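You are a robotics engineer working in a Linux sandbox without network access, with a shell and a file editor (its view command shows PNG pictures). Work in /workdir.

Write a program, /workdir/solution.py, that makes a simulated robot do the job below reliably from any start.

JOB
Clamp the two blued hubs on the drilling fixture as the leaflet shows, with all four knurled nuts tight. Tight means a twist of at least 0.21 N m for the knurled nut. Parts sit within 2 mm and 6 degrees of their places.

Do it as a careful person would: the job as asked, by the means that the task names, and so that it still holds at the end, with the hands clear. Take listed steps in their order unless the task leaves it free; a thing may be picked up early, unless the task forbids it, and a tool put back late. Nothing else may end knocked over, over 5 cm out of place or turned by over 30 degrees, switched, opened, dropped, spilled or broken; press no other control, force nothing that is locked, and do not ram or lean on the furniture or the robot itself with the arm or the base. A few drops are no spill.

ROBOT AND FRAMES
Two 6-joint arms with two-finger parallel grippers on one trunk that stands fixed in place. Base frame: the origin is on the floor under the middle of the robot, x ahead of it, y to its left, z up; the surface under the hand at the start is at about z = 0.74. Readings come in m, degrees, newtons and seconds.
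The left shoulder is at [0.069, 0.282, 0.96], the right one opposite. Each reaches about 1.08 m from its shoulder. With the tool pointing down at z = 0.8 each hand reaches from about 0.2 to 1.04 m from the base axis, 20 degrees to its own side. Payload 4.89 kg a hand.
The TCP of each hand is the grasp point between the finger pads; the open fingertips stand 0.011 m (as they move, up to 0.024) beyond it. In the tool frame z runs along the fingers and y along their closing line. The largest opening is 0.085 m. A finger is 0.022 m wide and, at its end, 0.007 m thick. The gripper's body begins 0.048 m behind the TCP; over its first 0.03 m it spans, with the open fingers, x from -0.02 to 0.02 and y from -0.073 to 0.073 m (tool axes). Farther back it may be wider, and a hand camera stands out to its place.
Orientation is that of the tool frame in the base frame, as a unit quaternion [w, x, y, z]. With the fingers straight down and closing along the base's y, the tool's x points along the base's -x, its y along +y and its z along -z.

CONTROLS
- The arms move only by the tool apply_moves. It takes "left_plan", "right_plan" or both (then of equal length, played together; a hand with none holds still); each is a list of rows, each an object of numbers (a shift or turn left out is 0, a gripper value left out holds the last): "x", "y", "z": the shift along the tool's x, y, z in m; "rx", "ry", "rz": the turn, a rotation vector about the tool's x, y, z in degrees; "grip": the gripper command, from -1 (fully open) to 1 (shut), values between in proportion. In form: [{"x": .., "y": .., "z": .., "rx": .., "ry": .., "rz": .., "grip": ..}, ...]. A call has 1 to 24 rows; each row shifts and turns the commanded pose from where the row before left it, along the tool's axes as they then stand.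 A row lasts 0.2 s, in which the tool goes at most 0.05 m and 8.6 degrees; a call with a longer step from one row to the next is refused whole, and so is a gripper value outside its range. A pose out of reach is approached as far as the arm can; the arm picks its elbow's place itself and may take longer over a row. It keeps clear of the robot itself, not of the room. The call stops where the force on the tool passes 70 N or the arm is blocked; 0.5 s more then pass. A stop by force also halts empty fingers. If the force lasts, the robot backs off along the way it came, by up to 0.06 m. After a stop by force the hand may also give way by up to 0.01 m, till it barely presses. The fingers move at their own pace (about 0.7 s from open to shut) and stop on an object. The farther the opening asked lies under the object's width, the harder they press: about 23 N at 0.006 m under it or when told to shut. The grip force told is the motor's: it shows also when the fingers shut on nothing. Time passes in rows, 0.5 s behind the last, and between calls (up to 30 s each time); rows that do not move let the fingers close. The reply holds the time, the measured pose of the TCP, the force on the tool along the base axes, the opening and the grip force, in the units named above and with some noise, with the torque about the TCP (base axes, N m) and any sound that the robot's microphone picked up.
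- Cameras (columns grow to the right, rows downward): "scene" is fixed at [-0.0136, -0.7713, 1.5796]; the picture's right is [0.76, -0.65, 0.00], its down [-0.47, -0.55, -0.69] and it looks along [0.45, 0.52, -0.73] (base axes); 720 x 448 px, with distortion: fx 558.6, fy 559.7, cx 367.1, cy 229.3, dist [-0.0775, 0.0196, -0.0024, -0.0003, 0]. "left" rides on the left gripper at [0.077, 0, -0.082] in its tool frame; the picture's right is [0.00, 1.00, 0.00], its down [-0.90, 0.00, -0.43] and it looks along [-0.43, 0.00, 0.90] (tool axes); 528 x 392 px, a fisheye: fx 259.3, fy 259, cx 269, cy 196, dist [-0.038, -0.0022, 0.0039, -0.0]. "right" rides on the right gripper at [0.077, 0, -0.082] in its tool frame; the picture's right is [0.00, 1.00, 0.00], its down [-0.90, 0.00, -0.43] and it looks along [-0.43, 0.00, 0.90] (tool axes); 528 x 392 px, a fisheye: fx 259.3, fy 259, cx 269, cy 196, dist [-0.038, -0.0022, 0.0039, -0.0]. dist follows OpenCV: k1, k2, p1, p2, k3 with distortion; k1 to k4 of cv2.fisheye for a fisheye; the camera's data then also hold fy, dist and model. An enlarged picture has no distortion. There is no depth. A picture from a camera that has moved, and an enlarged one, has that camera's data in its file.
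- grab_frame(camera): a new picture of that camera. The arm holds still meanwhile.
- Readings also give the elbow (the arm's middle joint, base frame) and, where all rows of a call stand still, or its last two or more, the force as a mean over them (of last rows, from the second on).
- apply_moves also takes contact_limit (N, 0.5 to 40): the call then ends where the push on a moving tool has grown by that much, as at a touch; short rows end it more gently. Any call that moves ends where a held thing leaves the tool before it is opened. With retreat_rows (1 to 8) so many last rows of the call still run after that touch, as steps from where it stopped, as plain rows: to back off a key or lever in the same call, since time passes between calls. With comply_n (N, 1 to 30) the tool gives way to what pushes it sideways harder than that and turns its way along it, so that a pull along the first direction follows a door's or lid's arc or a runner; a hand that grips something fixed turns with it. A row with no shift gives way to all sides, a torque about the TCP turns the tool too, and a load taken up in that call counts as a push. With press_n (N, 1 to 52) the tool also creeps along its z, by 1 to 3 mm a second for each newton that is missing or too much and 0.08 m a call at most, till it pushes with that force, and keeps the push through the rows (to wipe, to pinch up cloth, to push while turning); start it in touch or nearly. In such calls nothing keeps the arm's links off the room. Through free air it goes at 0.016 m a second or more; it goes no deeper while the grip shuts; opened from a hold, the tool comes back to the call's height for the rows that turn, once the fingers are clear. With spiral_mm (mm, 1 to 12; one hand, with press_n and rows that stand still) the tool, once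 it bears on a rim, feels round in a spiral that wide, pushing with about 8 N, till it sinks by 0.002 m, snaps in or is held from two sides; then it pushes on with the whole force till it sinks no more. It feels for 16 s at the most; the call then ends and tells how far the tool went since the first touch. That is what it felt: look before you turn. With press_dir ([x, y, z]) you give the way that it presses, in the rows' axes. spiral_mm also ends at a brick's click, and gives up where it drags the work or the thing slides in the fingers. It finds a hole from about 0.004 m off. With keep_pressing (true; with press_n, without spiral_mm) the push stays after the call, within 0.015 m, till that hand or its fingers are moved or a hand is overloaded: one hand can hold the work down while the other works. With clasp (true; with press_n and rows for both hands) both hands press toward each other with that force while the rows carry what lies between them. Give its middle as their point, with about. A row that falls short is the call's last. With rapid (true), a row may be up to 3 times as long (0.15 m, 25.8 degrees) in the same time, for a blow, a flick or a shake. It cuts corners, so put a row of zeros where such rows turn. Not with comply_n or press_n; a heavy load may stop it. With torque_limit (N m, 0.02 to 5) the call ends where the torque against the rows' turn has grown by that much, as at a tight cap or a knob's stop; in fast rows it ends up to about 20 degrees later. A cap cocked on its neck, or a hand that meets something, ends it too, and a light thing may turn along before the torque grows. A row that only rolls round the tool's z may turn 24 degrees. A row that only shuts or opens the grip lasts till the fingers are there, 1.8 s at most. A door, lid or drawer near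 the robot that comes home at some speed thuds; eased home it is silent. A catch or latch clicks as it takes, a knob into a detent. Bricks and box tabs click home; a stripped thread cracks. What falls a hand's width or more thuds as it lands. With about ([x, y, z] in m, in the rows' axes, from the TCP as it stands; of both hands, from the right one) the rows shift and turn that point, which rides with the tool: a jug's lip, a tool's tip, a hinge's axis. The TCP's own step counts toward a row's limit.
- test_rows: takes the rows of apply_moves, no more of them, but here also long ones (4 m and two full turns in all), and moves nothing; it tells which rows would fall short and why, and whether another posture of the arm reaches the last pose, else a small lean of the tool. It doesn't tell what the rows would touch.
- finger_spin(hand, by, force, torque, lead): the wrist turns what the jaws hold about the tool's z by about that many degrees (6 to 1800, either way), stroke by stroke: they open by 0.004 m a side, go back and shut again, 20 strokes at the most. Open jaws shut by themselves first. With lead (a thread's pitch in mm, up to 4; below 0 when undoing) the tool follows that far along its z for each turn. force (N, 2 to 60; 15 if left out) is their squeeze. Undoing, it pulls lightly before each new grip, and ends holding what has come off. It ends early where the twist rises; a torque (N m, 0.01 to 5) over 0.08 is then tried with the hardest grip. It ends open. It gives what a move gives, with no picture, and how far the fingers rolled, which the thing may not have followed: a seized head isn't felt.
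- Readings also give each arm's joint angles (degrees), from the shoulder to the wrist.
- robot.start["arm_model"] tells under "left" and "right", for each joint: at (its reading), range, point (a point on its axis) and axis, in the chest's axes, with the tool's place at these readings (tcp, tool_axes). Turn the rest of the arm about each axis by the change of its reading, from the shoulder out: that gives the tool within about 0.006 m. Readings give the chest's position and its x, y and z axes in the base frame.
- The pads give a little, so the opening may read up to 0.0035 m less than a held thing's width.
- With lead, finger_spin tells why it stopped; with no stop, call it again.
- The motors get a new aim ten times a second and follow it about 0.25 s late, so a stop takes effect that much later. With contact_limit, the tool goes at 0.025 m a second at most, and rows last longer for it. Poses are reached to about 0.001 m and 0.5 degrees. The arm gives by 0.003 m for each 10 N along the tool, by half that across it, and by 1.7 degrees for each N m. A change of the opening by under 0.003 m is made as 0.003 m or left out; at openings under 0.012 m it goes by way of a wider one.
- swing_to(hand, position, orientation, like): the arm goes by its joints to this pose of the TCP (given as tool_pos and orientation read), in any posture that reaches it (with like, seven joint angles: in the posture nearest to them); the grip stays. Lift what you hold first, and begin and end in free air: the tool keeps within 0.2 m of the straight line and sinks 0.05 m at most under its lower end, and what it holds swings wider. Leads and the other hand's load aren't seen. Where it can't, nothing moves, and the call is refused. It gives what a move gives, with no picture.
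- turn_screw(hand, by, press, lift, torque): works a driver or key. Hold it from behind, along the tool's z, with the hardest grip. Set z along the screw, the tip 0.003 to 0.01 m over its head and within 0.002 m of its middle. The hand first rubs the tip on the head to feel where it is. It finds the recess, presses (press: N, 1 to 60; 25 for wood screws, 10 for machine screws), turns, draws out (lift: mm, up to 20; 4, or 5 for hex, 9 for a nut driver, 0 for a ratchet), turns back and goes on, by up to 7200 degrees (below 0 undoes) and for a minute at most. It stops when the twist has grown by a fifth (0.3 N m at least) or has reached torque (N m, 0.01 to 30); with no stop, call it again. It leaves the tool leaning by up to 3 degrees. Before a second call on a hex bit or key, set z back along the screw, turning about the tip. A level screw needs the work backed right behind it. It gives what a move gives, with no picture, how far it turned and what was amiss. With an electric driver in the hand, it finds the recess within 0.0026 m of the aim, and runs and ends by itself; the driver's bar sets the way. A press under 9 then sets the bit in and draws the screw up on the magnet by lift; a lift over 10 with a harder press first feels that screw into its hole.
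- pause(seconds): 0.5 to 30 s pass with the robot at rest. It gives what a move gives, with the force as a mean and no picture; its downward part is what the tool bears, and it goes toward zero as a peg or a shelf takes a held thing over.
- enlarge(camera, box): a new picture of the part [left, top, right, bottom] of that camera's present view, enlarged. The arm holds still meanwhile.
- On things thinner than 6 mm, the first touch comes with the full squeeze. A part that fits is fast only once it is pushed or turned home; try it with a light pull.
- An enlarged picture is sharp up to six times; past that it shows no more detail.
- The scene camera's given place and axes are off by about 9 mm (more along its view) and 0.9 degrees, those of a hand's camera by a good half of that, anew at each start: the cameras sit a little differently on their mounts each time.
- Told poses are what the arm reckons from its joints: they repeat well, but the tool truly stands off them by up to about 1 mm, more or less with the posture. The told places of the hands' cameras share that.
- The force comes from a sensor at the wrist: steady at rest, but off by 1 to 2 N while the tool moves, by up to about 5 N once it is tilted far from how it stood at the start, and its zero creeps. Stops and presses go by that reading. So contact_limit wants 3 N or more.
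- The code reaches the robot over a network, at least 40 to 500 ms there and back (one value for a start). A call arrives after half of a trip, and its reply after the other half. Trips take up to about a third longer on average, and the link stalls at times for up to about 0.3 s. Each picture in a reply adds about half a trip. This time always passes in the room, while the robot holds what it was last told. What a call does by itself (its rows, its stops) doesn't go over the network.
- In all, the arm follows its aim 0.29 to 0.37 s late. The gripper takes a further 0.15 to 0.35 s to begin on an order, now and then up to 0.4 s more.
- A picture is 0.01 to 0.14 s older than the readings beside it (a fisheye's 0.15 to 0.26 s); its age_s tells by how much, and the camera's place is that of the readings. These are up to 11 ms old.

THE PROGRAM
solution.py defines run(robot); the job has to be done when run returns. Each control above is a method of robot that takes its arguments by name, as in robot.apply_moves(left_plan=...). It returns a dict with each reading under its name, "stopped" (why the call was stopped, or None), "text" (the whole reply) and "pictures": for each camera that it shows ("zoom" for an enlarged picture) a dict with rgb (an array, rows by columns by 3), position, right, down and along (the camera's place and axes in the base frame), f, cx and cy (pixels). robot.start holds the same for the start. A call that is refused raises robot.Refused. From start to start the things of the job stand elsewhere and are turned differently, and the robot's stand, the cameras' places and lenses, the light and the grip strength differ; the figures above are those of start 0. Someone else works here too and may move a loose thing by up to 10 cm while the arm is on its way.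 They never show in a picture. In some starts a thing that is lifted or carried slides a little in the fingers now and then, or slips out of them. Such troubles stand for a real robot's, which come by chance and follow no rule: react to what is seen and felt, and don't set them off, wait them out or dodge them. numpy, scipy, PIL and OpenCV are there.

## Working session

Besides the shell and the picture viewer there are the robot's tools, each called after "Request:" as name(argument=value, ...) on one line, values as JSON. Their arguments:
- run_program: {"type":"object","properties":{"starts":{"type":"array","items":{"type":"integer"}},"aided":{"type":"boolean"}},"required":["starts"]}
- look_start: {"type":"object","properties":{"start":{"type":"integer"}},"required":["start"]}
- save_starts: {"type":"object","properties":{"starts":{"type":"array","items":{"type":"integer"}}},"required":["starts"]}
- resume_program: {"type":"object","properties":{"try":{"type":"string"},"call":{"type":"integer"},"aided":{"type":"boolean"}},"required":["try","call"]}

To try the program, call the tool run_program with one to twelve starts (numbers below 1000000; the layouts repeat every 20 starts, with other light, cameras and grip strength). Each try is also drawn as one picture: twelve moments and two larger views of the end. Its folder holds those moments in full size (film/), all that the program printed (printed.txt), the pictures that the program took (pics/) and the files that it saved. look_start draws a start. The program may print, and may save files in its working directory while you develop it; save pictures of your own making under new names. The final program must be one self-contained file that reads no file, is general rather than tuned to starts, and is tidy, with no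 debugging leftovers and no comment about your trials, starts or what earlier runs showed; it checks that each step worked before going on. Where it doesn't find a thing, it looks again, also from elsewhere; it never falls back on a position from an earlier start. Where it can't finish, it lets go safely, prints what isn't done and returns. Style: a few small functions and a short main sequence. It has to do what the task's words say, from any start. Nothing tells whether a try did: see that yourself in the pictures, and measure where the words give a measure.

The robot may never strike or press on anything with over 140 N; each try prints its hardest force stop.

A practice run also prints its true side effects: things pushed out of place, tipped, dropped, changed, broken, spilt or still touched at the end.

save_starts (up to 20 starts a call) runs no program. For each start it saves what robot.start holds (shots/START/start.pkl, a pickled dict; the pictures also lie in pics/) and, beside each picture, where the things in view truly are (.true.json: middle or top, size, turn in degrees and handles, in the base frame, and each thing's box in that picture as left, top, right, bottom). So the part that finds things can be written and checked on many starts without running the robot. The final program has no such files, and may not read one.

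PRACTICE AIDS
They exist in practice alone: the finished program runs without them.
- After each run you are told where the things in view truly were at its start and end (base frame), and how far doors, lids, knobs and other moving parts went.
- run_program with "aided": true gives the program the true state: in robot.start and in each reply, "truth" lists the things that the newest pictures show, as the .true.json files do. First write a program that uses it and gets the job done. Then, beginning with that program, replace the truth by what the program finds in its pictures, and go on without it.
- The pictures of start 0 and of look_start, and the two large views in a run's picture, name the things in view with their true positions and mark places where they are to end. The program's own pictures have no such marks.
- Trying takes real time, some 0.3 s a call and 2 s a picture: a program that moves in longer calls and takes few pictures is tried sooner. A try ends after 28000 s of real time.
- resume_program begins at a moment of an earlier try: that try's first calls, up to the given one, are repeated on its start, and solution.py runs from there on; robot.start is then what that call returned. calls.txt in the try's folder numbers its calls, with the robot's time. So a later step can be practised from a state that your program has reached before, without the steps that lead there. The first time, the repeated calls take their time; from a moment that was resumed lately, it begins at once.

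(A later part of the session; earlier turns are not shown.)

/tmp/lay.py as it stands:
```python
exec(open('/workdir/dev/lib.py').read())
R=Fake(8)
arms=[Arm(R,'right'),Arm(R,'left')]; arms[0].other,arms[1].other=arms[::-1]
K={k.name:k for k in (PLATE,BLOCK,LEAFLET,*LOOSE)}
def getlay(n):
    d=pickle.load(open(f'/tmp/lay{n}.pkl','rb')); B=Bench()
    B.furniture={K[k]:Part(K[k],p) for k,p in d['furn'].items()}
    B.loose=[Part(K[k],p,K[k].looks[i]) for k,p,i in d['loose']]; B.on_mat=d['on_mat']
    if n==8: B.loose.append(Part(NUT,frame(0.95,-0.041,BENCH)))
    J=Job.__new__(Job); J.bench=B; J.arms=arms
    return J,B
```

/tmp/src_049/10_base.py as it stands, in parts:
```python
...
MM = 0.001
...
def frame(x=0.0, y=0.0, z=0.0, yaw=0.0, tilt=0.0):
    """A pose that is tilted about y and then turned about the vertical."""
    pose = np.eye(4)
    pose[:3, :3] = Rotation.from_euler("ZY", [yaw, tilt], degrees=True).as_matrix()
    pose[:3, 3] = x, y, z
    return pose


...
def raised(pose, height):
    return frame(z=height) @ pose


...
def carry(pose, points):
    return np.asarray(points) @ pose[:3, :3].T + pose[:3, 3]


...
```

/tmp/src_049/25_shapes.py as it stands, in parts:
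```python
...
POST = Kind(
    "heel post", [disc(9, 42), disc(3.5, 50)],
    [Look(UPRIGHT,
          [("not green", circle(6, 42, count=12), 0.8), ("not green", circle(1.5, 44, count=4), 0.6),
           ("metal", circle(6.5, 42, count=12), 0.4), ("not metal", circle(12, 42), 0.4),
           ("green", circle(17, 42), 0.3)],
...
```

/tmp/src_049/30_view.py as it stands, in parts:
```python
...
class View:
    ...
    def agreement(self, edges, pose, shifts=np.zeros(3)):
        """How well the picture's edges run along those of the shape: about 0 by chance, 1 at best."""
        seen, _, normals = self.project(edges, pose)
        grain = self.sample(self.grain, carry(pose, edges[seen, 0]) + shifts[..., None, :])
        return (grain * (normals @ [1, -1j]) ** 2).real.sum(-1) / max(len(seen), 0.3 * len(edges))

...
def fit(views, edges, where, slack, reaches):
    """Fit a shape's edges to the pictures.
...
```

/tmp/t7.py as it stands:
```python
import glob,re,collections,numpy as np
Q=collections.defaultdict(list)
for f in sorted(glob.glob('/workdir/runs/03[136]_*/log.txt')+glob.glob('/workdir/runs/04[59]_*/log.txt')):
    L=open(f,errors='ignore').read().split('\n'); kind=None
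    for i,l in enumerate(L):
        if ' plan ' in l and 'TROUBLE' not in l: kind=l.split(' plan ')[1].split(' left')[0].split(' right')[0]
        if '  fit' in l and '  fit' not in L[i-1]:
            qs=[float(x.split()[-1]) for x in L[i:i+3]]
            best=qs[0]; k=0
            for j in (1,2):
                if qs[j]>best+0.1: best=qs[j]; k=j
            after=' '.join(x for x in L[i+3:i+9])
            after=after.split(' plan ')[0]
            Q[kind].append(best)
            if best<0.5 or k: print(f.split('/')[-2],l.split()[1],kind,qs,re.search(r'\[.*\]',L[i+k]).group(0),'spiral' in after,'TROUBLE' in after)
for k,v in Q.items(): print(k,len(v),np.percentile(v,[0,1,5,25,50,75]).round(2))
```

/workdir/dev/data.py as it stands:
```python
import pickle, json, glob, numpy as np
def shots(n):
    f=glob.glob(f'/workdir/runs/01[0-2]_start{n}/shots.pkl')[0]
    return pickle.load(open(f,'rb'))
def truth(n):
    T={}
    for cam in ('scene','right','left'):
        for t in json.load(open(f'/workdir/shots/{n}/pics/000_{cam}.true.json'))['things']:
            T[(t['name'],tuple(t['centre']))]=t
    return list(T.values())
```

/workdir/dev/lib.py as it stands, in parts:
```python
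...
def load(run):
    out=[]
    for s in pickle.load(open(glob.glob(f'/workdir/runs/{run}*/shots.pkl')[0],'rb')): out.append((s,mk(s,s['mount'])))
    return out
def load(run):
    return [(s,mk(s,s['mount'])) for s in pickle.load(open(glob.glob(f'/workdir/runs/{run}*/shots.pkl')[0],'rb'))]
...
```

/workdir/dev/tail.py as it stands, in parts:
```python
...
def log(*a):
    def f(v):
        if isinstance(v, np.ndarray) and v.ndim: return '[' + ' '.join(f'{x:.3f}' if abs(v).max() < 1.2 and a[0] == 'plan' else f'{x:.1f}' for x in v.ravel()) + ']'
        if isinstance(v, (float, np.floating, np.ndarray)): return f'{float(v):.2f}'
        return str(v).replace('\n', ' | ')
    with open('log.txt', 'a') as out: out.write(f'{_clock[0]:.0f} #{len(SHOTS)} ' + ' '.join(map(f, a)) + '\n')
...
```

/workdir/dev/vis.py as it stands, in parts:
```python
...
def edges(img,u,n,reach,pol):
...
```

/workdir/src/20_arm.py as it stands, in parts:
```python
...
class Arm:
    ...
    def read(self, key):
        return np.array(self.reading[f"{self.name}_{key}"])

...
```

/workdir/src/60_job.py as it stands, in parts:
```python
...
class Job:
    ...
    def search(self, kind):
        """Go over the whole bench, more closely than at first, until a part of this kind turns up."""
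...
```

View /tmp/m.png

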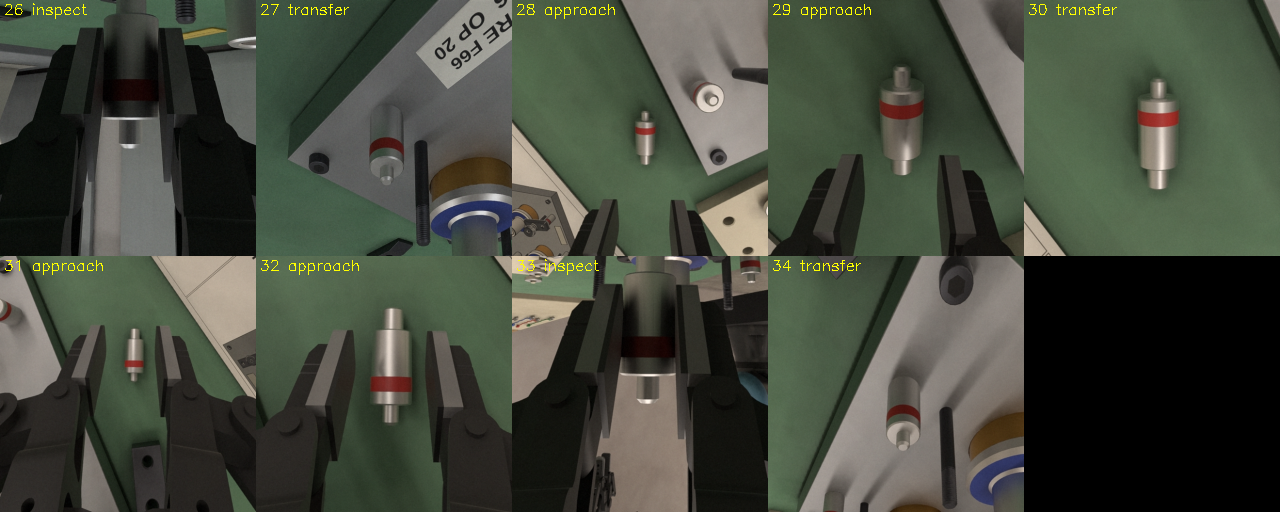

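```bash
cd /workdir && grep -l "  fit" runs/*/log.txt | wc -l; python3 - <<'E'
import glob,re,collections
for f in sorted(glob.glob('runs/*/log.txt')):
    L=open(f).read().split('\n')
    cur=None;fits=[]
    for l in L:
        if ' plan ' in l and 'TROUBLE' not in l: cur=l
        m=re.search(r'#\d+\s+fit (.*)',l)
        if m: fits.append(m.group(1))
        elif fits:
            q=[float(x.split()[-1]) for x in fits]
            if max(q[1:]+[0])>q[0]+0.1:
                print(f.split('/')[1],re.sub(r'\[.*?\]','',cur)[:70],'|',' ; '.join(fits),'|',l[:90])
            fits=[]
E
```

```text
61
018_start0 137 #26 plan nest ring left  9.60 0 0  True | [0.3 -0.3 -0.0 0.0 0.0] 0.64 ; [0.8 -0.2 -1.0 -0.2 -0.0] 0.77 ; [0.8 -0.2 -1.0 -0.2 0.0] 0.77 | 154 #29 lower [-0.6 0.0] True [-0.4 0.4 2.6] [0.3 -0.1 -2.3]
018_start0 202 #34 plan hub right  6.67 0 0  True | [0.3 -0.2 0.0 0.0 0.0] 0.67 ; [0.4 -0.1 -0.1 -2.0 -0.0] 0.88 ; [0.4 -0.1 -0.1 -2.0 -0.0] 0.88 | 217 #37 lower [0.5 -0.2] True [0.4 -0.5 24.0] [0.2 -0.2 -7.0]
018_start0 413 #66 plan strap right  18.66 0 -1  False | [0.6 1.0 -0.0 -0.0 -0.0] 0.62 ; [-0.4 0.7 1.2 -2.1 -0.4] 0.62 ; [-0.6 1.6 1.4 -2.2 -0.5] 0.73 | 433 #69 lower [-0.4 -0.4] True [-0.2 0.1 -1.1] [0.1 0.3 -0.9]
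019_start37 116 #22 plan nest ring right  6.04 0 0  True | [-0.0 -0.3 -0.0 -0.0 -0.0] 0.34 ; [1.2 0.0 -1.8 1.5 -0.0] 0.37 ; [3.1 0.1 -1.3 -13.2 0.0] 0.93 | 165 #26 lower [0.4 0.1] True [0.1 0.3 10.0] [-2.0 -0.4 -3.0]
019_start37 180 #27 plan nest ring left  6.79 0 0  True | [-0.5 0.3 -0.0 -0.0 -0.0] 0.78 ; [0.4 0.7 -1.0 -0.2 -0.0] 0.91 ; [0.4 0.7 -1.0 -0.2 -0.0] 0.91 | 204 #30 lower [0.1 -0.3] True [0.2 0.2 1.1] [-0.1 -0.2 -1.3]
021_start30 102 #24 plan nest ring right  5.47 0 0  True | [-0.5 -0.2 -0.0 -0.0 -0.0] 0.73 ; [0.1 0.1 -1.0 -0.1 -0.0] 0.85 ; [0.1 0.1 -1.0 -0.1 0.0] 0.85 | 131 #27 lower [0.1 0.1] True [0.3 0.2 1.0] [-0.3 0.0 -2.1]
021_start30 140 #28 plan nest ring right  10.55 15 0  True | [0.2 0.0 -0.0 0.0 0.0] 0.65 ; [0.8 0.1 -1.2 -0.1 -0.0] 0.86 ; [0.7 0.1 0.1 4.5 0.0] 0.62 | 154 #31 lower [-0.4 -0.1] True [-0.6 -0.3 1.4] [-0.4 0.2 -2.2]
021_start38 420 #62 plan heel post right  19.56 -45 0  True | [-0.2 -1.0 0.0 -0.0 0.0] 0.57 ; [-3.1 0.8 3.3 1.1 0.0] 0.68 ; [-3.0 0.6 3.2 0.8 0.0] 0.65 | 436 #65 lower [-0.0 -0.2] True [0.1 -0.1 11.6] [1.1 -0.1 0.5]
021_start38 457 #66 plan strap right  2.46 0 -4  True | [0.6 -0.2 0.0 -0.0 -0.1] 0.15 ; [-2.3 -0.1 4.4 -2.8 -0.5] 0.18 ; [2.1 -0.0 0.8 0.7 0.0] 0.60 | 475 #69 lower [-0.2 -0.4] True [-0.7 -0.5 13.0] [-4.5 1.2 1.0]
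025_start101 364 #56 plan strap right  1.46 0 -4  True | [1.1 -0.6 -0.0 -0.0 0.5] 0.50 ; [2.6 -0.8 -2.0 0.8 0.2] 0.63 ; [3.1 -0.8 -2.6 1.0 0.2] 0.64 | 382 #59 lower [-0.0 -0.3] True [-0.3 -0.1 2.2] [-0.3 -0.5 0.2]
025_start102 115 #24 plan nest ring left  2.09 0 0  True | [-0.5 -0.3 0.0 0.0 0.0] 0.54 ; [0.2 -0.5 -1.2 -0.3 -0.0] 0.83 ; [0.3 -0.5 -0.2 2.7 -0.0] 0.57 | 144 #27 lower [0.4 -0.0] True [-0.4 0.4 10.0] [-2.4 0.3 -4.2]
025_start102 155 #28 plan nest ring left  3.91 0 0  True | [-0.2 0.1 -0.0 -0.0 -0.0] 0.73 ; [0.6 -0.2 -0.9 -0.1 -0.0] 0.85 ; [0.6 -0.2 -0.9 -0.1 0.0] 0.85 | 174 #31 lower [0.6 -0.2] True [0.2 0.1 9.9] [-1.0 -0.8 -3.5]
025_start102 376 #55 plan heel post left  15.80 -30 0  True | [-0.1 0.2 -0.0 -0.0 -0.0] 0.43 ; [-1.5 0.4 1.5 -2.5 -0.0] 0.54 ; [0.5 0.2 -0.4 3.2 -0.0] 0.45 | 399 #58 lower [0.4 -0.5] True [0.7 -0.3 11.1] [-0.3 -1.5 0.9]
025_start102 413 #59 plan strap right  1.02 0 -4  True | [-0.1 -0.0 -0.0 0.0 -0.5] 0.47 ; [1.7 0.0 -2.5 0.5 -0.1] 0.58 ; [1.7 0.1 -2.5 0.4 -0.1] 0.57 | 438 #62 lower [0.4 -0.5] True [-0.3 -0.1 35.0] [-1.1 0.3 0.2]
025_start102 450 #63 plan strap right  0.89 0 -4  True | [0.2 0.1 -0.0 0.0 -0.1] 0.47 ; [2.0 0.1 -2.1 0.6 -0.0] 0.58 ; [1.9 0.1 -2.0 0.6 -0.0] 0.58 | 472 #66 lower [-0.1 -0.6] True [-0.8 -0.2 34.5] [-1.4 0.5 -0.3]
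025_start102 1050 #112 plan knurled nut left  12.18 -15 0  True | [0.1 0.1 0.0 0.0 -0.0] 0.03 ; [0.7 -0.1 -0.8 4.1 0.0] 0.06 ; [2.7 -0.1 1.0 -6.3 -0.0] 0.30 | 1077 #115 lower [-1.2 -0.2] True [0.5 -0.3 6.0] [-1.7 0.2 -2.0]
025_start104 363 #55 plan heel post left  21.05 -45 0  True | [-0.0 -0.1 -0.0 0.0 -0.0] 0.52 ; [-3.2 -0.3 3.6 0.4 -0.0] 0.64 ; [-3.3 -0.4 3.8 0.4 -0.0] 0.65 | 397 #58 lower [-0.3 0.7] True [0.2 -0.2 11.1] [1.3 -3.6 0.4]
025_start104 412 #59 plan strap right  1.18 0 -4  True | [0.5 0.4 -0.0 -0.0 0.4] 0.55 ; [2.6 0.2 -3.0 0.9 -0.1] 0.67 ; [2.6 0.2 -3.0 0.9 -0.1] 0.67 | 440 #62 lower [0.1 0.0] True [0.4 0.1 36.3] [-0.3 0.2 0.6]
025_start106 152 #31 plan nest ring left  2.44 0 0  True | [-0.7 0.2 -0.0 -0.0 0.0] 0.42 ; [0.1 0.1 -0.7 -2.4 -0.0] 0.53 ; [1.7 0.2 -0.5 -6.9 0.0] 0.69 | 180 #35 lower [-0.1 0.1] True [-1.7 0.7 5.8] [-4.2 1.5 -1.3]
025_start106 384 #60 plan strap right  1.50 0 -4  True | [0.8 0.3 -0.0 -0.0 -0.2] 0.60 ; [2.4 0.2 -2.0 0.8 0.0] 0.71 ; [2.4 0.2 -2.1 0.8 -0.0] 0.70 | 402 #63 lower [0.8 -0.5] True [-0.5 0.2 34.0] [-1.8 0.4 -0.6]
026_start104 116 #24 plan nest ring left  4.67 0 0  True | [-0.0 0.2 -0.0 -0.0 -0.0] 0.26 ; [-0.2 0.0 0.4 -2.2 0.0] 0.32 ; [0.7 -0.1 4.4 -0.2 0.0] 0.85 | 146 #27 lower [-0.6 1.0] True [-0.5 0.6 10.2] [-0.5 -0.1 -2.2]
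029_start1 692 #92 plan heel post right  26.65 18.00 -45 0  True | [0.3 0.9 -0.0 -0.0 -0.0] 0.17 ; [-3.2 0.2 4.3 1.5 0.0] 0.33 ; [-3.2 0.7 4.9 4.7 -0.0] 0.33 | 714 #95 lower [-0.0 -0.6] True [0.6 0.1 11.5] [1.4 -0.1 0.9]
029_start1 1292 #147 plan strap right  12.79 25.00 15 -4  True | [-0.8 0.2 -0.0 0.0 -0.2] 0.66 ; [1.5 0.3 -2.8 1.7 0.1] 0.77 ; [1.5 0.3 -2.8 1.7 0.1] 0.77 | 1306 #150 lower [0.0 -0.0] True [1.0 0.3 3.0] [-0.4 -0.3 1.6]
029_start2 686 #86 plan strap right  9.96 25.00 0 -4  True | [-0.4 0.3 -0.0 -0.0 0.0] 0.54 ; [1.2 0.4 -2.1 0.6 -0.1] 0.68 ; [1.2 0.4 -2.1 0.6 -0.1] 0.68 | 736 #89 lower [0.3 -0.5] True [0.6 -0.6 2.4] [0.7 0.4 -0.2]
031_start112 495 #79 plan strap left  8.26 25.00 0 -4  True | [0.5 -0.3 0.0 0.0 0.7] 0.55 ; [2.3 -0.3 -2.6 0.7 0.2] 0.66 ; [2.3 -0.3 -2.6 0.6 0.2] 0.66 | 526 #82 lower [0.2 -0.8] True [-0.4 -0.3 34.9] [-0.7 0.1 -1.4]
031_start114 599 #89 plan strap right  7.09 25.00 0 -4  True | [0.9 -0.7 -0.0 -0.0 0.6] 0.45 ; [2.1 -0.7 -1.6 0.6 0.3] 0.57 ; [2.9 -0.7 -2.5 0.9 0.3] 0.59 | 619 #92 lower [-0.2 -0.6] True [-0.7 0.3 2.0] [-0.8 -0.4 -0.2]
031_start115 116 #24 plan nest ring left  4.44 58.00 0 0  True | [-0.1 0.0 0.0 -0.0 -0.0] 0.37 ; [1.2 0.0 -2.0 2.2 -0.0] 0.46 ; [1.5 -0.1 -1.4 -6.2 -0.0] 0.69 | 152 #28 lower [-0.4 0.2] True [-0.4 -0.5 0.2] [0.2 0.0 -2.5]
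031_start116 129 #28 plan nest ring left  8.18 58.00 0 0  True | [0.0 -0.1 -0.0 -0.0 -0.0] 0.31 ; [1.2 0.1 -1.9 0.3 -0.0] 0.41 ; [1.9 0.0 -2.0 -5.5 -0.0] 0.51 | 160 #32 lower [-0.1 0.5] True [-0.1 -0.6 9.6] [-0.4 -0.1 -2.9]
031_start117 156 #27 plan nest ring left  8.79 58.00 0 0  True | [-0.1 -0.1 -0.0 0.0 -0.0] 0.52 ; [0.6 0.1 -1.4 -0.2 -0.0] 0.83 ; [0.6 0.1 -1.4 -0.2 0.0] 0.83 | 178 #30 lower [-0.5 -0.5] True [0.2 -0.2 1.2] [-0.2 0.5 -2.7]
031_start117 506 #71 plan strap left  9.32 25.00 0 -4  True | [-0.4 -0.2 -0.0 -0.0 0.8] 0.47 ; [1.4 -0.2 -2.8 0.9 0.3] 0.59 ; [1.4 -0.2 -2.8 0.9 0.3] 0.59 | 536 #74 lower [-0.6 -0.1] True [-1.2 -0.1 13.5] [0.3 -0.7 -0.1]
031_start118 395 #60 plan strap left  7.47 25.00 0 -4  True | [-0.1 0.4 -0.0 -0.0 0.0] 0.64 ; [2.0 0.3 -2.4 0.6 0.0] 0.75 ; [1.9 0.3 -2.3 0.6 0.0] 0.75 | 422 #63 lower [-0.0 0.5] True [-0.9 -0.0 12.8] [-1.4 0.4 -0.1]
031_start119 422 #67 plan strap right  2.67 25.00 0 -4  True | [-0.1 -0.9 0.0 0.0 0.2] 0.71 ; [-1.4 -0.8 2.2 -1.2 0.1] 0.83 ; [-0.7 -0.8 1.0 0.4 0.2] 0.80 | 445 #70 lower [0.1 -0.6] True [1.1 -0.5 20.7] [5.5 0.3 -3.1]Traceback (most recent call last):
  File "<stdin>", line 12, in <module>
    return _compile(pattern, flags).sub(repl, string, count)
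           ~~~~~~~~~~~~~~~~~~~~~~~~~~~~^^^^^^^^^^^^^^^^^^^^^
TypeError: expected string or bytes-like object, got 'NoneType'
```

```bash
cd /workdir && grep -n "fit\|plan \|lower\|TROUBLE" runs/049_start175/log.txt | cut -c1-170 | sed -n 1,60p; ls /tmp/*.py -t | head -12; python3 - <<'E'
import glob,re,collections
Q=collections.defaultdict(list)
for f in sorted(glob.glob('runs/0[3-5]*/log.txt')):
    L=open(f).read().split('\n')
    cur=None;fits=[]
    for l in L:
        if ' plan ' in l and 'TROUBLE' not in l: cur=l
        m=re.search(r'#\d+\s+fit (.*)',l)
        if m: fits.append(m.group(1))
        elif fits:
            q=[float(x.split()[-1]) for x in fits]
            if cur:
                k=re.search(r'plan (.*?) (left|right)',cur).group(1)
                t=re.sub(r'\[.*?\]','',cur).split()
                Q[k,t[-3]].append((q[0],max(q[1:]+[0])))
            fits=[]
import numpy as np
for k,v in sorted(Q.items()):
    v=np.array(v); print(k,len(v),np.percentile(v[:,0],[0,10,50,90]).round(2),'alt accepted',[tuple(x) for x in v[v[:,1]>v[:,0]+.1].tolist()])
E
```

```text
4:129 #26 plan nest ring left [0.444 0.035] 4.28 58.00 0 0 [0.595 -0.034] True
7:159 #29   fit [-0.2 -0.2 -0.0 -0.0 -0.0] 0.70
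8:159 #29   fit [0.5 -0.4 -0.9 -0.0 0.0] 0.83
9:159 #29   fit [0.5 -0.4 -0.9 -0.0 -0.0] 0.83
11:170 #30 plan nest ring right [0.433 -0.085] 4.67 58.00 0 0 [0.595 -0.164] True
14:196 #33   fit [0.4 0.3 -0.0 -0.0 -0.0] 0.74
15:196 #33   fit [1.0 0.6 -0.9 -0.0 -0.0] 0.86
16:196 #33   fit [1.0 0.6 -0.9 -0.0 -0.0] 0.86
18:207 #34 plan hub right [0.541 -0.417] 1.57 32.00 0 0 [0.595 -0.164] True
21:225 #37   fit [-0.3 0.7 0.0 0.0 -0.0] 0.90
22:225 #37   fit [-0.4 0.7 0.1 0.0 -0.0] 0.90
23:225 #37   fit [-0.4 0.7 0.1 0.0 0.0] 0.90
24:225 #37 lower [0.1 0.6] False [0.5 -0.4 -0.1] [-0.9 -0.4 -0.3]
26:236 #38 plan hub right [0.438 -0.206] 2.66 32.00 0 0 [0.595 -0.034] True
29:255 #41   fit [-0.0 0.1 -0.0 -0.0 -0.0] 0.88
30:255 #41   fit [0.5 0.2 -0.8 -0.1 -0.0] 0.92
31:255 #41   fit [0.5 0.2 -0.8 -0.1 -0.0] 0.92
32:255 #41 STOP 263.80 right ['follow', 'move', 'lower', 'seat'] stopped in row 18 (right hand): the force on the tool changed by as much as was asked; the commanded pose
33:255 #41 lower [0.2 0.4] True [0.2 0.1 0.3] [0.1 0.0 -4.7]
35:267 #42 plan heel post left [0.545 0.389] 2.51 18.00 0 0 [0.508 -0.034] True
38:295 #45   fit [0.9 0.3 -0.0 -0.0 -0.0] 0.15
39:295 #45   fit [2.7 0.5 -1.9 1.5 0.0] 0.23
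40:295 #45   fit [-8.9 -0.3 10.7 -16.7 -0.0] 0.32
41:295 #45 STOP 301.60 left ['follow', 'move', 'lower', 'seat'] stopped in row 10 (left hand): the force on the tool changed by as much as was asked; the commanded pose n
42:295 #45 lower [-0.3 0.4] True [-0.1 0.2 0.3] [-1.0 0.8 1.5]
44:306 #46 TROUBLE the heel post does not sit in its place
50:348 #53 plan heel post left [0.501 -0.026] 44.08 18.00 0 15 [0.420 0.000] 1
53:377 #55 STOP 390.40 left ['follow', 'move', 'lower', 'seat'] stopped in row 5 (left hand): the force on the tool changed by as much as was asked; the commanded pose no
54:377 #55 lower [0.1 0.0] True [-0.1 -0.2 0.0] [-0.2 0.7 1.9]
56:394 #56 plan heel post left [0.759 0.272] 2.88 18.00 0 0 [0.682 -0.034] True
61:403 #58 TROUBLE the left arm did not get to its place (stopped in row 5 (left hand): the held thing left the tool; the commanded pose is now the measured one)
64:437 #62 plan heel post left [0.773 0.076] 2.66 18.00 0 0 [0.682 -0.034] True
67:459 #65   fit [-0.1 -0.1 -0.0 -0.0 -0.0] 0.59
68:459 #65   fit [0.8 -0.0 -1.2 -1.3 -0.0] 0.58
69:459 #65   fit [0.8 -0.0 -1.2 -1.3 0.0] 0.58
70:459 #65 lower [0.4 0.1] False [0.2 -0.0 0.0] [-1.6 1.0 7.5]
72:470 #66 plan heel post left [0.475 0.286] 3.25 18.00 0 0 [0.508 -0.034] True
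75:492 #69   fit [-0.4 -0.4 -0.0 -0.0 -0.0] 0.59
76:492 #69   fit [0.5 -0.4 -1.3 -1.2 -0.0] 0.64
77:492 #69   fit [0.4 -0.4 -1.2 -1.2 0.0] 0.64
78:492 #69 lower [0.5 0.4] False [0.3 -0.5 0.0] [-1.6 1.0 5.8]
80:504 #70 plan heel post left [0.759 0.269] 7.55 18.00 0 0 [0.508 -0.164] True
85:513 #72 TROUBLE the left arm did not get to its place (stopped in row 23 (left hand): the held thing left the tool; the commanded pose is now the measured one)
88:550 #76 TROUBLE no plan [721.0 -23.0 749.0]
91:603 #80 TROUBLE no plan [720.7 -22.4 749.0]
94:648 #84 TROUBLE no plan [721.0 -22.7 749.0]
/tmp/t10.py
/tmp/e4.py
/tmp/p2.py
/tmp/body.py
/tmp/mkprobe.py
/tmp/e3.py
/tmp/t9.py
/tmp/t8.py
/tmp/t7.py
/tmp/v.py
/tmp/t6.py
/tmp/t5.py
('heel post', '-15') 12 [0.54 0.54 0.6  0.64] alt accepted []
('heel post', '-30') 6 [0.35 0.39 0.48 0.53] alt accepted []
('heel post', '-45') 4 [0.15 0.16 0.2  0.54] alt accepted [(0.18, 0.68), (0.22, 0.35), (0.15, 0.37)]
('heel post', '0') 74 [0.15 0.59 0.67 0.72] alt accepted [(0.15, 0.32)]
('heel post', '15') 5 [0.73 0.74 0.77 0.8 ] alt accepted []
('hub', '0') 46 [0.78 0.82 0.88 0.91] alt accepted []
('hub', '15') 4 [0.82 0.83 0.85 0.89] alt accepted []
('knurled nut', '-15') 5 [0.69 0.7  0.71 0.77] alt accepted []
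('knurled nut', '-30') 1 [0.54 0.54 0.54 0.54] alt accepted []
('knurled nut', '0') 77 [0.53 0.63 0.74 0.8 ] alt accepted []
('knurled nut', '15') 4 [0.66 0.66 0.66 0.68] alt accepted []
('knurled nut', '30') 3 [0.58 0.58 0.59 0.7 ] alt accepted []
('knurled nut', '55') 2 [0.62 0.63 0.68 0.73] alt accepted []
('nest ring', '-15') 4 [0.74 0.75 0.78 0.8 ] alt accepted [(0.74, 0.89)]
('nest ring', '0') 49 [0.31 0.66 0.81 0.9 ] alt accepted [(0.37, 0.69), (0.31, 0.51), (0.52, 0.83), (0.71, 0.82), (0.74, 0.86), (0.35, 0.85), (0.67, 0.84), (0.7, 0.83), (0.74, 0.86), (0.62, 0.79), (0.69, 0.79)]
('nest ring', '15') 3 [0.84 0.85 0.9  0.9 ] alt accepted []
('strap', '-15') 1 [0.68 0.68 0.68 0.68] alt accepted []
('strap', '-30') 1 [0.72 0.72 0.72 0.72] alt accepted []
('strap', '0') 91 [0.31 0.5  0.64 0.72] alt accepted [(0.55, 0.66), (0.45, 0.59), (0.47, 0.59), (0.64, 0.75), (0.71, 0.83), (0.6, 0.72), (0.56, 0.71), (0.57, 0.72), (0.39, 0.68), (0.6, 0.71), (0.54, 0.74)]
('strap', '15') 3 [0.48 0.5  0.6  0.7 ] alt accepted [(0.48, 0.65)]
('washer', '-15') 12 [0.69 0.72 0.8  0.87] alt accepted []
('washer', '-30') 4 [0.68 0.69 0.71 0.79] alt accepted []
('washer', '0') 85 [0.23 0.76 0.84 0.88] alt accepted [(0.23, 0.86)]
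('washer', '15') 2 [0.73 0.74 0.76 0.78] alt accepted []
```

```bash
cd /workdir && cat /tmp/t10.py | head -50; cat /tmp/sub.py; cat src/50_plan.py
```

```text
exec(open('/tmp/lay.py').read())
Arm.can_reach=lambda s,*a: True
S=load('049_start175')
J,B=getlay(15)
for kind,x,h in STEPS[:2]: B.seated+=J.places(kind,x,h); B.finish(kind)
pl=J.places(POST,87,14); B.seated+=pl[2:]; B.loose=[p for p in B.loose if p.kind is not POST]
print([p.middle for p in B.seated])
B.update(S[87][1])
B.loose=[p for p in B.loose if p.kind is not POST]
post=B.hunt([v for s,v in S[84:87]],POST,np.array([.721,-.0227,.749])); print(post.middle,post.quality,post.pose)
B.loose.append(post)
nut=min(B.lying(NUT),key=lambda p:gap(p.pose,post.pose)); print(nut.middle)
print('post',effort(arms,B.others(post),post),'w/o nut',effort(arms,[t for t in B.others(post) if t is not nut],post),'nut',effort(arms,B.others(nut),nut))

t=time.process_time(); a,st,en=(B.loose.remove(nut) or choose_drag(arms,B,post)); print(a.name,st[:3,3],en[:3,3],heading(st),time.process_time()-t)
v=S[86][1]; img=v.rgb.copy()
for tool,col in ((st,(255,255,0)),(en,(255,0,0))):
    for p in v.pixels(carry(tool,hand_points(FINGERTIPS.width)[:60])): cv2.circle(img,(int(p[0]),int(p[1])),1,col,-1)
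montage([img],1,size=700)
def sub(f,a,b,c=1):
    f='/workdir/src/'+f if '/' not in f else f
    s=open(f).read(); assert a in s,(f,a); open(f,'w').write(s.replace(a,b) if c==0 else s.replace(a,b,c))
# ---------------------------------------------------------------- choosing a grasp

PLAY = 10 * MM             # how much wider than a part the jaws stand round it
FINGERTIPS = Grip(4, 0)    # the jaws nearly shut, with their tips on a surface


@dataclass(eq=False)
class Plan:
    """One arm takes one part in one grip and puts it down."""
    cost: float
    arm: Arm
    part: Part
    grip: Grip
    start: np.ndarray    # the part's pose where it lies, turned as the grip needs it
    goal: np.ndarray     # the same where it is put
    place: Part          # what stands there afterwards
    taken: bool = False  # whether the jaws got hold of the part


def stances(part):
    """The poses that look the same as the part's: a round part may be turned any way about its axis."""
    return [part.pose @ frame(yaw=yaw) for yaw in range(0, 360, 360 if part.kind is STRAP else 15)]


def strain(arm, tool):
    """How awkward a tool pose is for the arm; infinite where it is out of reach."""
    stretch, roll = arm.posture(tool)
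    lifted = arm.posture(raised(tool, max(0.0, arm.TRAVEL_HEIGHT - tool[2, 3])))[0]
    shoulder = norm(carry(tool, [0, 0, -0.242])[:2] - arm.other.base[:2])
    if max(stretch, lifted) > 0.805 or stretch < 0.16 or shoulder < 0.28 or abs(roll) > 170:
        return np.inf
    return 12 * (ramp(lifted, 0.76, 0.805) + ramp(stretch, 0.33, 0.16) + ramp(shoulder, 0.36, 0.28)) + (roll / 120) ** 2


def crowding(things, grip, tool):
    """How tight the room round the hand is; infinite where it would touch something."""
    points = carry(tool, np.vstack([hand_points(grip.width), hand_points(min(grip.width + PLAY, 0.085))]))
    room = distance([thing for thing in things if thing.kind not in LOOSE or gap(thing.pose, tool) < 0.3], points).min()
    return np.inf if room < 1.5 * MM or points[:, 2].min() < BENCH + 0.8 * MM else 10 * ramp(room, 9 * MM, 0) ** 2


def holds(arms, things, part, grip, margin=0.0):
    """For each arm that can hold the part so among these things: the cost, and the part's stance."""
    best = {}
    for stance in stances(part):
        tool = stance @ grip.tool
        strains = {arm: strain(arm, tool) + 30 * abs(tool[2, 1]) for arm in arms if tool[2, 2] < -0.45}
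        hopeful = [arm for arm in strains if strains[arm] < best.get(arm, [np.inf])[0]]
        crowd = crowding(things, grip, raised(tool, margin)) if hopeful else np.inf
        best.update({arm: (strains[arm] + crowd, stance) for arm in hopeful
                     if strains[arm] + crowd < best.get(arm, [np.inf])[0]})
    return best


def effort(arms, things, part):
    """The least cost at which an arm can hold the part among these things."""
    return min((grip.cost + cost for grip in part.kind.grips for cost, _ in holds(arms, things, part, grip).values()),
               default=np.inf)


def choose(arms, bench, parts, places):
    """The cheapest plan that takes one of the parts to one of the places, or None."""
    plans, tested = [], set()
    grips = sorted(parts[0].kind.grips, key=lambda grip: grip.cost)
    for grip, next_cost in zip(grips, [grip.cost for grip in grips[1:]] + [np.inf]):
        picks = [(part, arm, *hold)
                 for part in parts for arm, hold in holds(arms, bench.others(part), part, grip).items()]
        for place in places if picks else ():
            goals = holds(arms, bench.staying(parts), place, grip, 2 * MM)
            for part, arm, cost, start in picks:
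                if arm in goals:
                    cost += grip.cost + goals[arm][0] + 3 * len(part.failed) + 5 * part.failed.count(grip) ** 2
                    cost += 2 * gap(arm.aim, start) + 4 * gap(start, place.pose) + 5 * abs(start[1, 3] - arm.base[1])
                    plans.append(Plan(cost, arm, part, grip, start, goals[arm][1], place))
        for plan in sorted(plans, key=lambda plan: plan.cost)[:20]:
            if plan.cost < next_cost + 3 and plan not in tested:
                tested.add(plan)
                if plan.arm.can_reach(plan.start @ plan.grip.tool, plan.goal @ plan.grip.tool):
                    return plan
    return None


def choose_detour(arms, bench, parts, places):
    """A plan that lays a part on a free spot, as the first of the fewest moves that bring it to a place, or None."""
    kind = parts[0].kind
    stops = [Part(kind, frame(*spot, yaw) @ look.rest, look)
             for spot in bench.free_spots() for look in kind.looks for yaw in look.yaws[::10]]
    things = bench.staying(parts)
    handles = {stop: {(arm, grip) for grip in kind.grips
                      for arm, (cost, _) in holds(arms, things, stop, grip, 2 * MM).items()
                      if cost < 6 or stop in places}
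               for stop in stops + places}
    plan = None
    while places and not plan:
        onward = set().union(*map(handles.pop, places))
        places = [stop for stop in handles if handles[stop] & onward]
        for look in kind.looks:
            plan = plan or choose(arms, bench, parts, [place for place in places if place.look is look])
    return plan


def choose_drag(arms, bench, part):
    """A stroke of the fingertips on a part's top that rolls it toward open ground, as (arm, start, end), or None."""
    things, body, strokes = bench.others(part), carry(part.pose, part.kind.points), []
    top, axis = body[body[:, 2] > body[:, 2].max() - 0.5 * MM], part.pose[:3, 2]
    for point, yaw, reach, spin in product(top[::len(top) // 12 + 1], range(0, 360, 15), (5, 9, 15), (0, 180)):
        lane = frame(*point, yaw) @ frame((9 - reach) * MM)
        tools = [lane @ frame(share * reach * MM, yaw=spin) @ FINGERTIPS.tool for share in (0, 1, 2)]
        arm = min(arms, key=lambda arm: strain(arm, tools[0]))
        if all(strain(arm, tool) < np.inf and crowding(things, FINGERTIPS, tool) < np.inf for tool in tools):
            rolled = body + reach * MM * (lane[:3, 0] - (lane[:3, 0] @ axis) * axis)
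            room = np.minimum(distance(things, rolled), 0.04).mean()
            strokes.append((room - 0.1 * norm(point - part.middle), arm, tools[0], tools[-1]))
    return max(strokes, key=lambda stroke: stroke[0])[1:] if strokes else None
```

```bash
cd /workdir && grep -n "fit\|inspect" /tmp/t8.py /tmp/t9.py /tmp/t7.py /tmp/e4.py /tmp/e3.py | head -30; cat dev/lib.py | head -60
```

```text
/tmp/t9.py:19:        n=n0+fit([v],edges,lambda n,_:v.tool@shifted(n0+n),[3*MM,MM,3*MM,5,1e-6],(1,.5,.3))
/tmp/t7.py:7:        if '  fit' in l and '  fit' not in L[i-1]:
/tmp/e3.py:15:            n = fit([view], edges, lambda n, _: arm.pose @ shifted(n), slack, reaches)
/tmp/e3.py:16:            log("  fit", n / [MM, MM, MM, 1, 1], view.agreement(edges, arm.pose @ shifted(n)))
/tmp/e3.py:26:''','''        def fitted(slid, slack, reaches):
/tmp/e3.py:30:            pose = where(fit([view], edges, where, slack, reaches + (2, 1, 0.5, 0.3)))
/tmp/e3.py:31:            log("  fit", slid, (pose - arm.pose @ held)[:3, 3] / MM, view.agreement(edges, pose))
/tmp/e3.py:35:        quality, pose = fitted(0, [2 * MM, MM, 1e-7, 1e-6, twist], ())
/tmp/e3.py:37:            other = fitted(slid, [3 * MM, MM, 3 * MM, 5, twist], reaches)
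/tmp/e3.py:42:sub('60_job.py','''"""Measure where the part sits in the fingers now."""''','''"""Measure where the part sits in the fingers now; it counts as slid or tipped only if that fits much better."""''')
import glob, sys, time
sys.path.insert(0,'/workdir/dev')
from data import *
from PIL import Image
exec(''.join(open(f).read() for f in sorted(glob.glob('/workdir/src/*.py'))))
np.set_printoptions(precision=3,suppress=True,linewidth=200)
def mk(s,mount=np.eye(4)): return View(s,s['tool'],s.get("opening",0.085),mount,s.get("bias",np.eye(4)))
def montage(ims,ncol,out='/tmp/m.png',size=None):
    ims=[Image.fromarray(np.clip(np.nan_to_num(i),0,255).astype(np.uint8)) for i in ims]
    if size: ims=[i.resize((size,size),Image.LANCZOS) for i in ims]
    w=max(i.width for i in ims); h=max(i.height for i in ims)
    M=Image.new('RGB',(w*ncol,h*((len(ims)+ncol-1)//ncol)))
    for k,i in enumerate(ims): M.paste(i,((k%ncol)*w,(k//ncol)*h))
    M.save(out)
def draw(v,edges,pose,img=None,col=(255,0,0)):
    img=v.rgb.copy() if img is None else img
    for p in v.project(edges,pose)[1]: cv2.circle(img,(int(round(p[0])),int(round(p[1]))),1,col,-1)
    return img
def ortho(v,c,z,half,res):
    t=np.arange(-half,half,res); X,Y=np.meshgrid(c[0]-t,c[1]-t,indexing='ij')
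    p=v.pixels(np.dstack([X,Y,np.full_like(X,z)])).astype(np.float32)
    return cv2.remap(v.rgb,p[...,0],p[...,1],cv2.INTER_LINEAR)
CAL=pickle.load(open('/workdir/dev/cal.pkl','rb'))
def views(n): return [(s,mk(s,CAL[n,s['hand']][1])) for s in shots(n)]
def load(run):
    out=[]
    for s in pickle.load(open(glob.glob(f'/workdir/runs/{run}*/shots.pkl')[0],'rb')): out.append((s,mk(s,s['mount'])))
    return out
def load(run):
    return [(s,mk(s,s['mount'])) for s in pickle.load(open(glob.glob(f'/workdir/runs/{run}*/shots.pkl')[0],'rb'))]
class Fake:
    def __init__(s,n=0): s.start=pickle.load(open(f'/workdir/shots/{n}/start.pkl','rb'))
def log(*a): pass
def bench_of(run):
    S=load(run); B=Bench(); l=[x for x in open(glob.glob(f'/workdir/runs/{run}*/log.txt')[0]) if 'calibrated' in x][0].replace('[',' ').replace(']',' ').split()
    B.furniture[PLATE]=Part(PLATE,frame(float(l[3])*MM,float(l[4])*MM,BENCH,float(l[5])))
    B.find_furniture(BLOCK,[v for s,v in S[1:24]])
    return S,B
def crop(v,c,r,img=None):
    img=v.rgb if img is None else img
    p=v.pixels(np.array(c)); r=int(r*v.focal/norm(c-v.pose[:3,3])); x,y=int(p[0])+200,int(p[1])+200
    return np.pad(img,((200,200),(200,200),(0,0)))[max(0,y-r):y+r,max(0,x-r):x+r] if 0<x<img.shape[1]+400 and 0<y<img.shape[0]+400 else np.zeros((9,9,3))
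```

```bash
cd /workdir && cat /tmp/t8.py; echo ------; cat /tmp/t9.py; timeout 300 python3 /tmp/t9.py 2>&1 | tail -20
```

```text
exec(open('/tmp/lay.py').read())
Arm.can_reach=lambda s,*a: True
S=load('049_start175')
J,B=getlay(15)
for kind,x,h in STEPS[:2]: B.seated+=J.places(kind,x,h); B.finish(kind)
pl=J.places(POST,87,14); B.seated+=pl[2:]; B.loose=[p for p in B.loose if p.kind is not POST]
print([p.middle for p in B.seated])
B.update(S[87][1])
B.loose=[p for p in B.loose if p.kind is not POST]
post=B.hunt([v for s,v in S[84:87]],POST,np.array([.721,-.0227,.749])); print(post.middle,post.quality,post.pose)
B.loose.append(post)
nut=min(B.lying(NUT),key=lambda p:gap(p.pose,post.pose)); print(nut.middle)
print('post',effort(arms,B.others(post),post),'w/o nut',effort(arms,[t for t in B.others(post) if t is not nut],post),'nut',effort(arms,B.others(nut),nut))
for g in NUT.grips:
    print(g.lean,{a.name:(round(c,1),round(heading(s))) for a,(c,s) in holds(arms,B.others(nut),nut,g).items()})
for g in POST.grips:
    print(g.width,g.lean,g.along,g.aside,{a.name:(round(c,1),round(heading(s))) for a,(c,s) in holds(arms,[t for t in B.others(post) if t is not nut],post,g).items()})
------
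exec(open('/workdir/dev/lib.py').read())
def cases():
    for run,i in (('049_start175',45),('045_start148',65),('045_start148',92),('033_start128',57),('033_start128',61),('049_start168',62),('049_start175',65)):
        s,v=load(run)[i-1]; yield run,i,s,v
ims=[]
for run,i,s,v in cases():
    g=min(POST.grips[:12],key=lambda g:norm(carry(v.tool@inv(g.tool),POST.looks[0].edges[:,0].mean(0))-s['point'])+0.01*(1-(v.tool@inv(g.tool))[2,2]))
    held=inv(g.tool); edges=POST.looks[0].edges
    pivot=frame(*carry(held,edges[:,0].mean(0)))
    def shifted(n): return pivot@frame(n[0],n[1],n[2],n[4],n[3])@inv(pivot)@held
    res=[]
    shifts=np.array([[x,y,z] for x in np.arange(-10,10.1,.7) for y in (-.5,0,.5) for z in np.arange(-8,14.1,1)])*MM
    for t in range(-30,31,3):
        a=v.agreement(edges,v.tool@shifted([0,0,0,t,0]),shifts@v.tool[:3,:3].T); k=a.argmax(); res.append((a[k],t,shifts[k]))
    res.sort(key=lambda r:-r[0])
    out=[]
    for a,t,sh in res[:4]:
        n0=np.r_[sh,t,0]
        n=n0+fit([v],edges,lambda n,_:v.tool@shifted(n0+n),[3*MM,MM,3*MM,5,1e-6],(1,.5,.3))
        out.append((v.agreement(edges,v.tool@shifted(n)),n))
    print(run,i,g.lean,g.height,s['opening'])
    for (a,t,sh),(q,n) in zip(res,out): print('    ',round(a,2),t,sh/MM,'->',round(q,2),n/[MM,MM,MM,1,1])
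    q,n=max(out,key=lambda o:o[0])
    ims.append(draw(v,edges,v.tool@shifted(n)))
montage(ims,4,size=320)
033_start128 57 -30 23.0 0.018
     0.55 12 [-5.8  0.   9. ] -> 0.51 [-6.095 -0.676  9.153 10.333 -0.   ]
     0.53 9 [-7.9  0.5 11. ] -> 0.51 [-6.496 -0.429  9.575 10.872 -0.   ]
     0.53 15 [-8.6  0.5 13. ] -> 0.47 [-5.786  0.458  9.446 15.955  0.   ]
     0.52 0 [-2.3 -0.5  2. ] -> 0.49 [-1.006 -0.458  0.561 -2.047 -0.   ]
033_start128 61 -30 23.0 0.018
     0.57 12 [-8.6  0.5 14. ] -> 0.5 [-6.719  0.606 11.785 12.31  -0.   ]
     0.52 15 [-6.5  0.5 12. ] -> 0.47 [-6.394  0.618 11.486 15.344 -0.   ]
     0.49 0 [-1.6  0.5  2. ] -> 0.43 [-0.965  0.232  1.044 -2.261  0.   ]
     0.46 18 [-7.9  0.5 14. ] -> 0.46 [-4.764  1.349  9.902 18.614 -0.   ]
049_start168 62 -30 31.0 0.0178
     0.57 -3 [-1.6  0.5  2. ] -> 0.49 [-0.591  0.464  1.051 -1.999  0.   ]
     0.49 6 [-0.9  0.5  2. ] -> 0.47 [-0.252  0.436  1.071  6.054 -0.   ]
     0.47 0 [0.5 0.5 0. ] -> 0.51 [-0.529  0.465  0.978 -1.958  0.   ]
     0.47 21 [-5.1  0.  12. ] -> 0.46 [-4.705  0.149 11.779 22.315 -0.   ]
049_start175 65 0 21.0 0.0179
     0.59 0 [ 0.5 -0.5  0. ] -> 0.58 [ 1.386 -0.293 -0.885 -1.232 -0.   ]
     0.54 -3 [ 1.2 -0.5 -1. ] -> 0.58 [ 1.384 -0.294 -0.882 -1.219 -0.   ]
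     0.5 3 [-0.2 -0.5  1. ] -> 0.58 [ 1.363 -0.303 -0.856 -1.235 -0.   ]
     0.46 6 [-1.6 -0.5  3. ] -> 0.45 [-1.378 -0.287  2.604  5.841  0.   ]
```

```bash
cd /workdir && cat > /tmp/t11.py <<'E'
exec(open('/workdir/dev/lib.py').read())
for run,i in (('049_start175',45),('045_start148',65),('045_start148',92),('033_start128',57),('033_start128',61),('049_start168',62),('049_start175',65),('051_start175',26),('051_start175',33)):
    s,v=load(run)[i-1]
    g=min(POST.grips[:12],key=lambda g:norm(carry(v.tool@inv(g.tool),POST.looks[0].edges[:,0].mean(0))-s['point'])+0.01*(1-(v.tool@inv(g.tool))[2,2]))
    held=inv(g.tool); edges=POST.looks[0].edges
    pivot=frame(*carry(held,edges[:,0].mean(0)))
    def fitted(slid, slack, reaches):
        def where(n, _=None):
            return raised(v.tool, -slid * MM) @ pivot @ frame(n[0], n[1], n[2], n[4], n[3]) @ inv(pivot) @ held
        pose = where(fit([v], edges, where, slack, reaches + (2, 1, 0.5, 0.3)))
        return round(float(v.agreement(edges, pose)),2), ((pose-v.tool@held)[:3,3]/MM).round(1).tolist()
    print(run,i,g.lean,fitted(0,[2*MM,MM,1e-7,1e-6,1e-6],()),[fitted(sl,[3*MM,MM,3*MM,5,1e-6],r) for sl,r in ((0, ()), (2, ()), (4, ()), (0, (8, 5, 3)))])
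E
python3 /tmp/t11.py
```

```text
049_start175 45 0 (0.38, [-1.1, 0.8, 0.0]) [(0.47, [-2.3, 1.4, -1.7]), (0.59, [1.0, -0.5, -2.3]), (0.59, [1.0, -0.5, -2.3]), (0.28, [18.7, -10.8, -10.6])]
045_start148 65 -30 (0.35, [0.9, -0.9, 0.5]) [(0.35, [2.5, -0.8, 0.6]), (-0.02, [-4.2, 0.4, -1.1]), (0.14, [-1.0, -0.6, -3.0]), (0.31, [-6.4, -1.0, -0.9])]
045_start148 92 -45 (0.53, [-1.0, -0.4, -0.1]) [(0.4, [-1.4, 3.1, -0.3]), (0.13, [0.3, -7.0, -1.0]), (0.32, [-1.4, 2.6, -5.4]), (0.35, [-3.1, 2.9, -0.4])]
033_start128 57 -30 (0.47, [0.2, -0.5, 0.1]) [(0.49, [2.5, -0.5, 0.0]), (0.09, [-7.2, 0.6, -1.3]), (0.11, [-2.6, -0.3, -2.8]), (0.42, [-2.0, -1.0, -3.1])]
033_start128 61 -30 (0.41, [-0.2, 0.3, -0.1]) [(0.43, [2.9, 0.2, -0.4]), (0.04, [-2.1, -0.9, -3.4]), (0.1, [-6.3, 0.7, -0.4]), (0.43, [2.9, 0.2, -0.4])]
049_start168 62 -30 (0.52, [-0.2, 0.5, -0.1]) [(0.51, [2.3, 0.5, -0.6]), (0.16, [6.8, 0.0, -4.3]), (0.15, [-6.9, -0.1, -1.9]), (0.31, [0.7, -0.6, 4.0])]
049_start175 65 0 (0.59, [-0.8, 0.1, -0.0]) [(0.58, [-0.6, 0.0, 0.9]), (0.58, [-0.6, 0.0, 0.9]), (-0.02, [-3.8, 2.7, 0.3]), (0.58, [-0.6, 0.0, 0.9])]
051_start175 26 -45 (0.24, [-0.0, -1.0, 0.7]) [(0.43, [7.8, -7.9, -0.2]), (-0.09, [-3.3, 4.7, -1.6]), (0.25, [2.3, -2.5, -4.8]), (0.35, [0.4, -2.1, 0.1])]
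051_start175 33 -45 (0.16, [0.4, 1.0, 0.6]) [(0.18, [4.2, -5.9, 0.1]), (-0.13, [0.9, -2.6, -2.5]), (0.34, [-1.6, 3.3, -3.4]), (0.37, [-0.5, 4.7, 1.3])]
```

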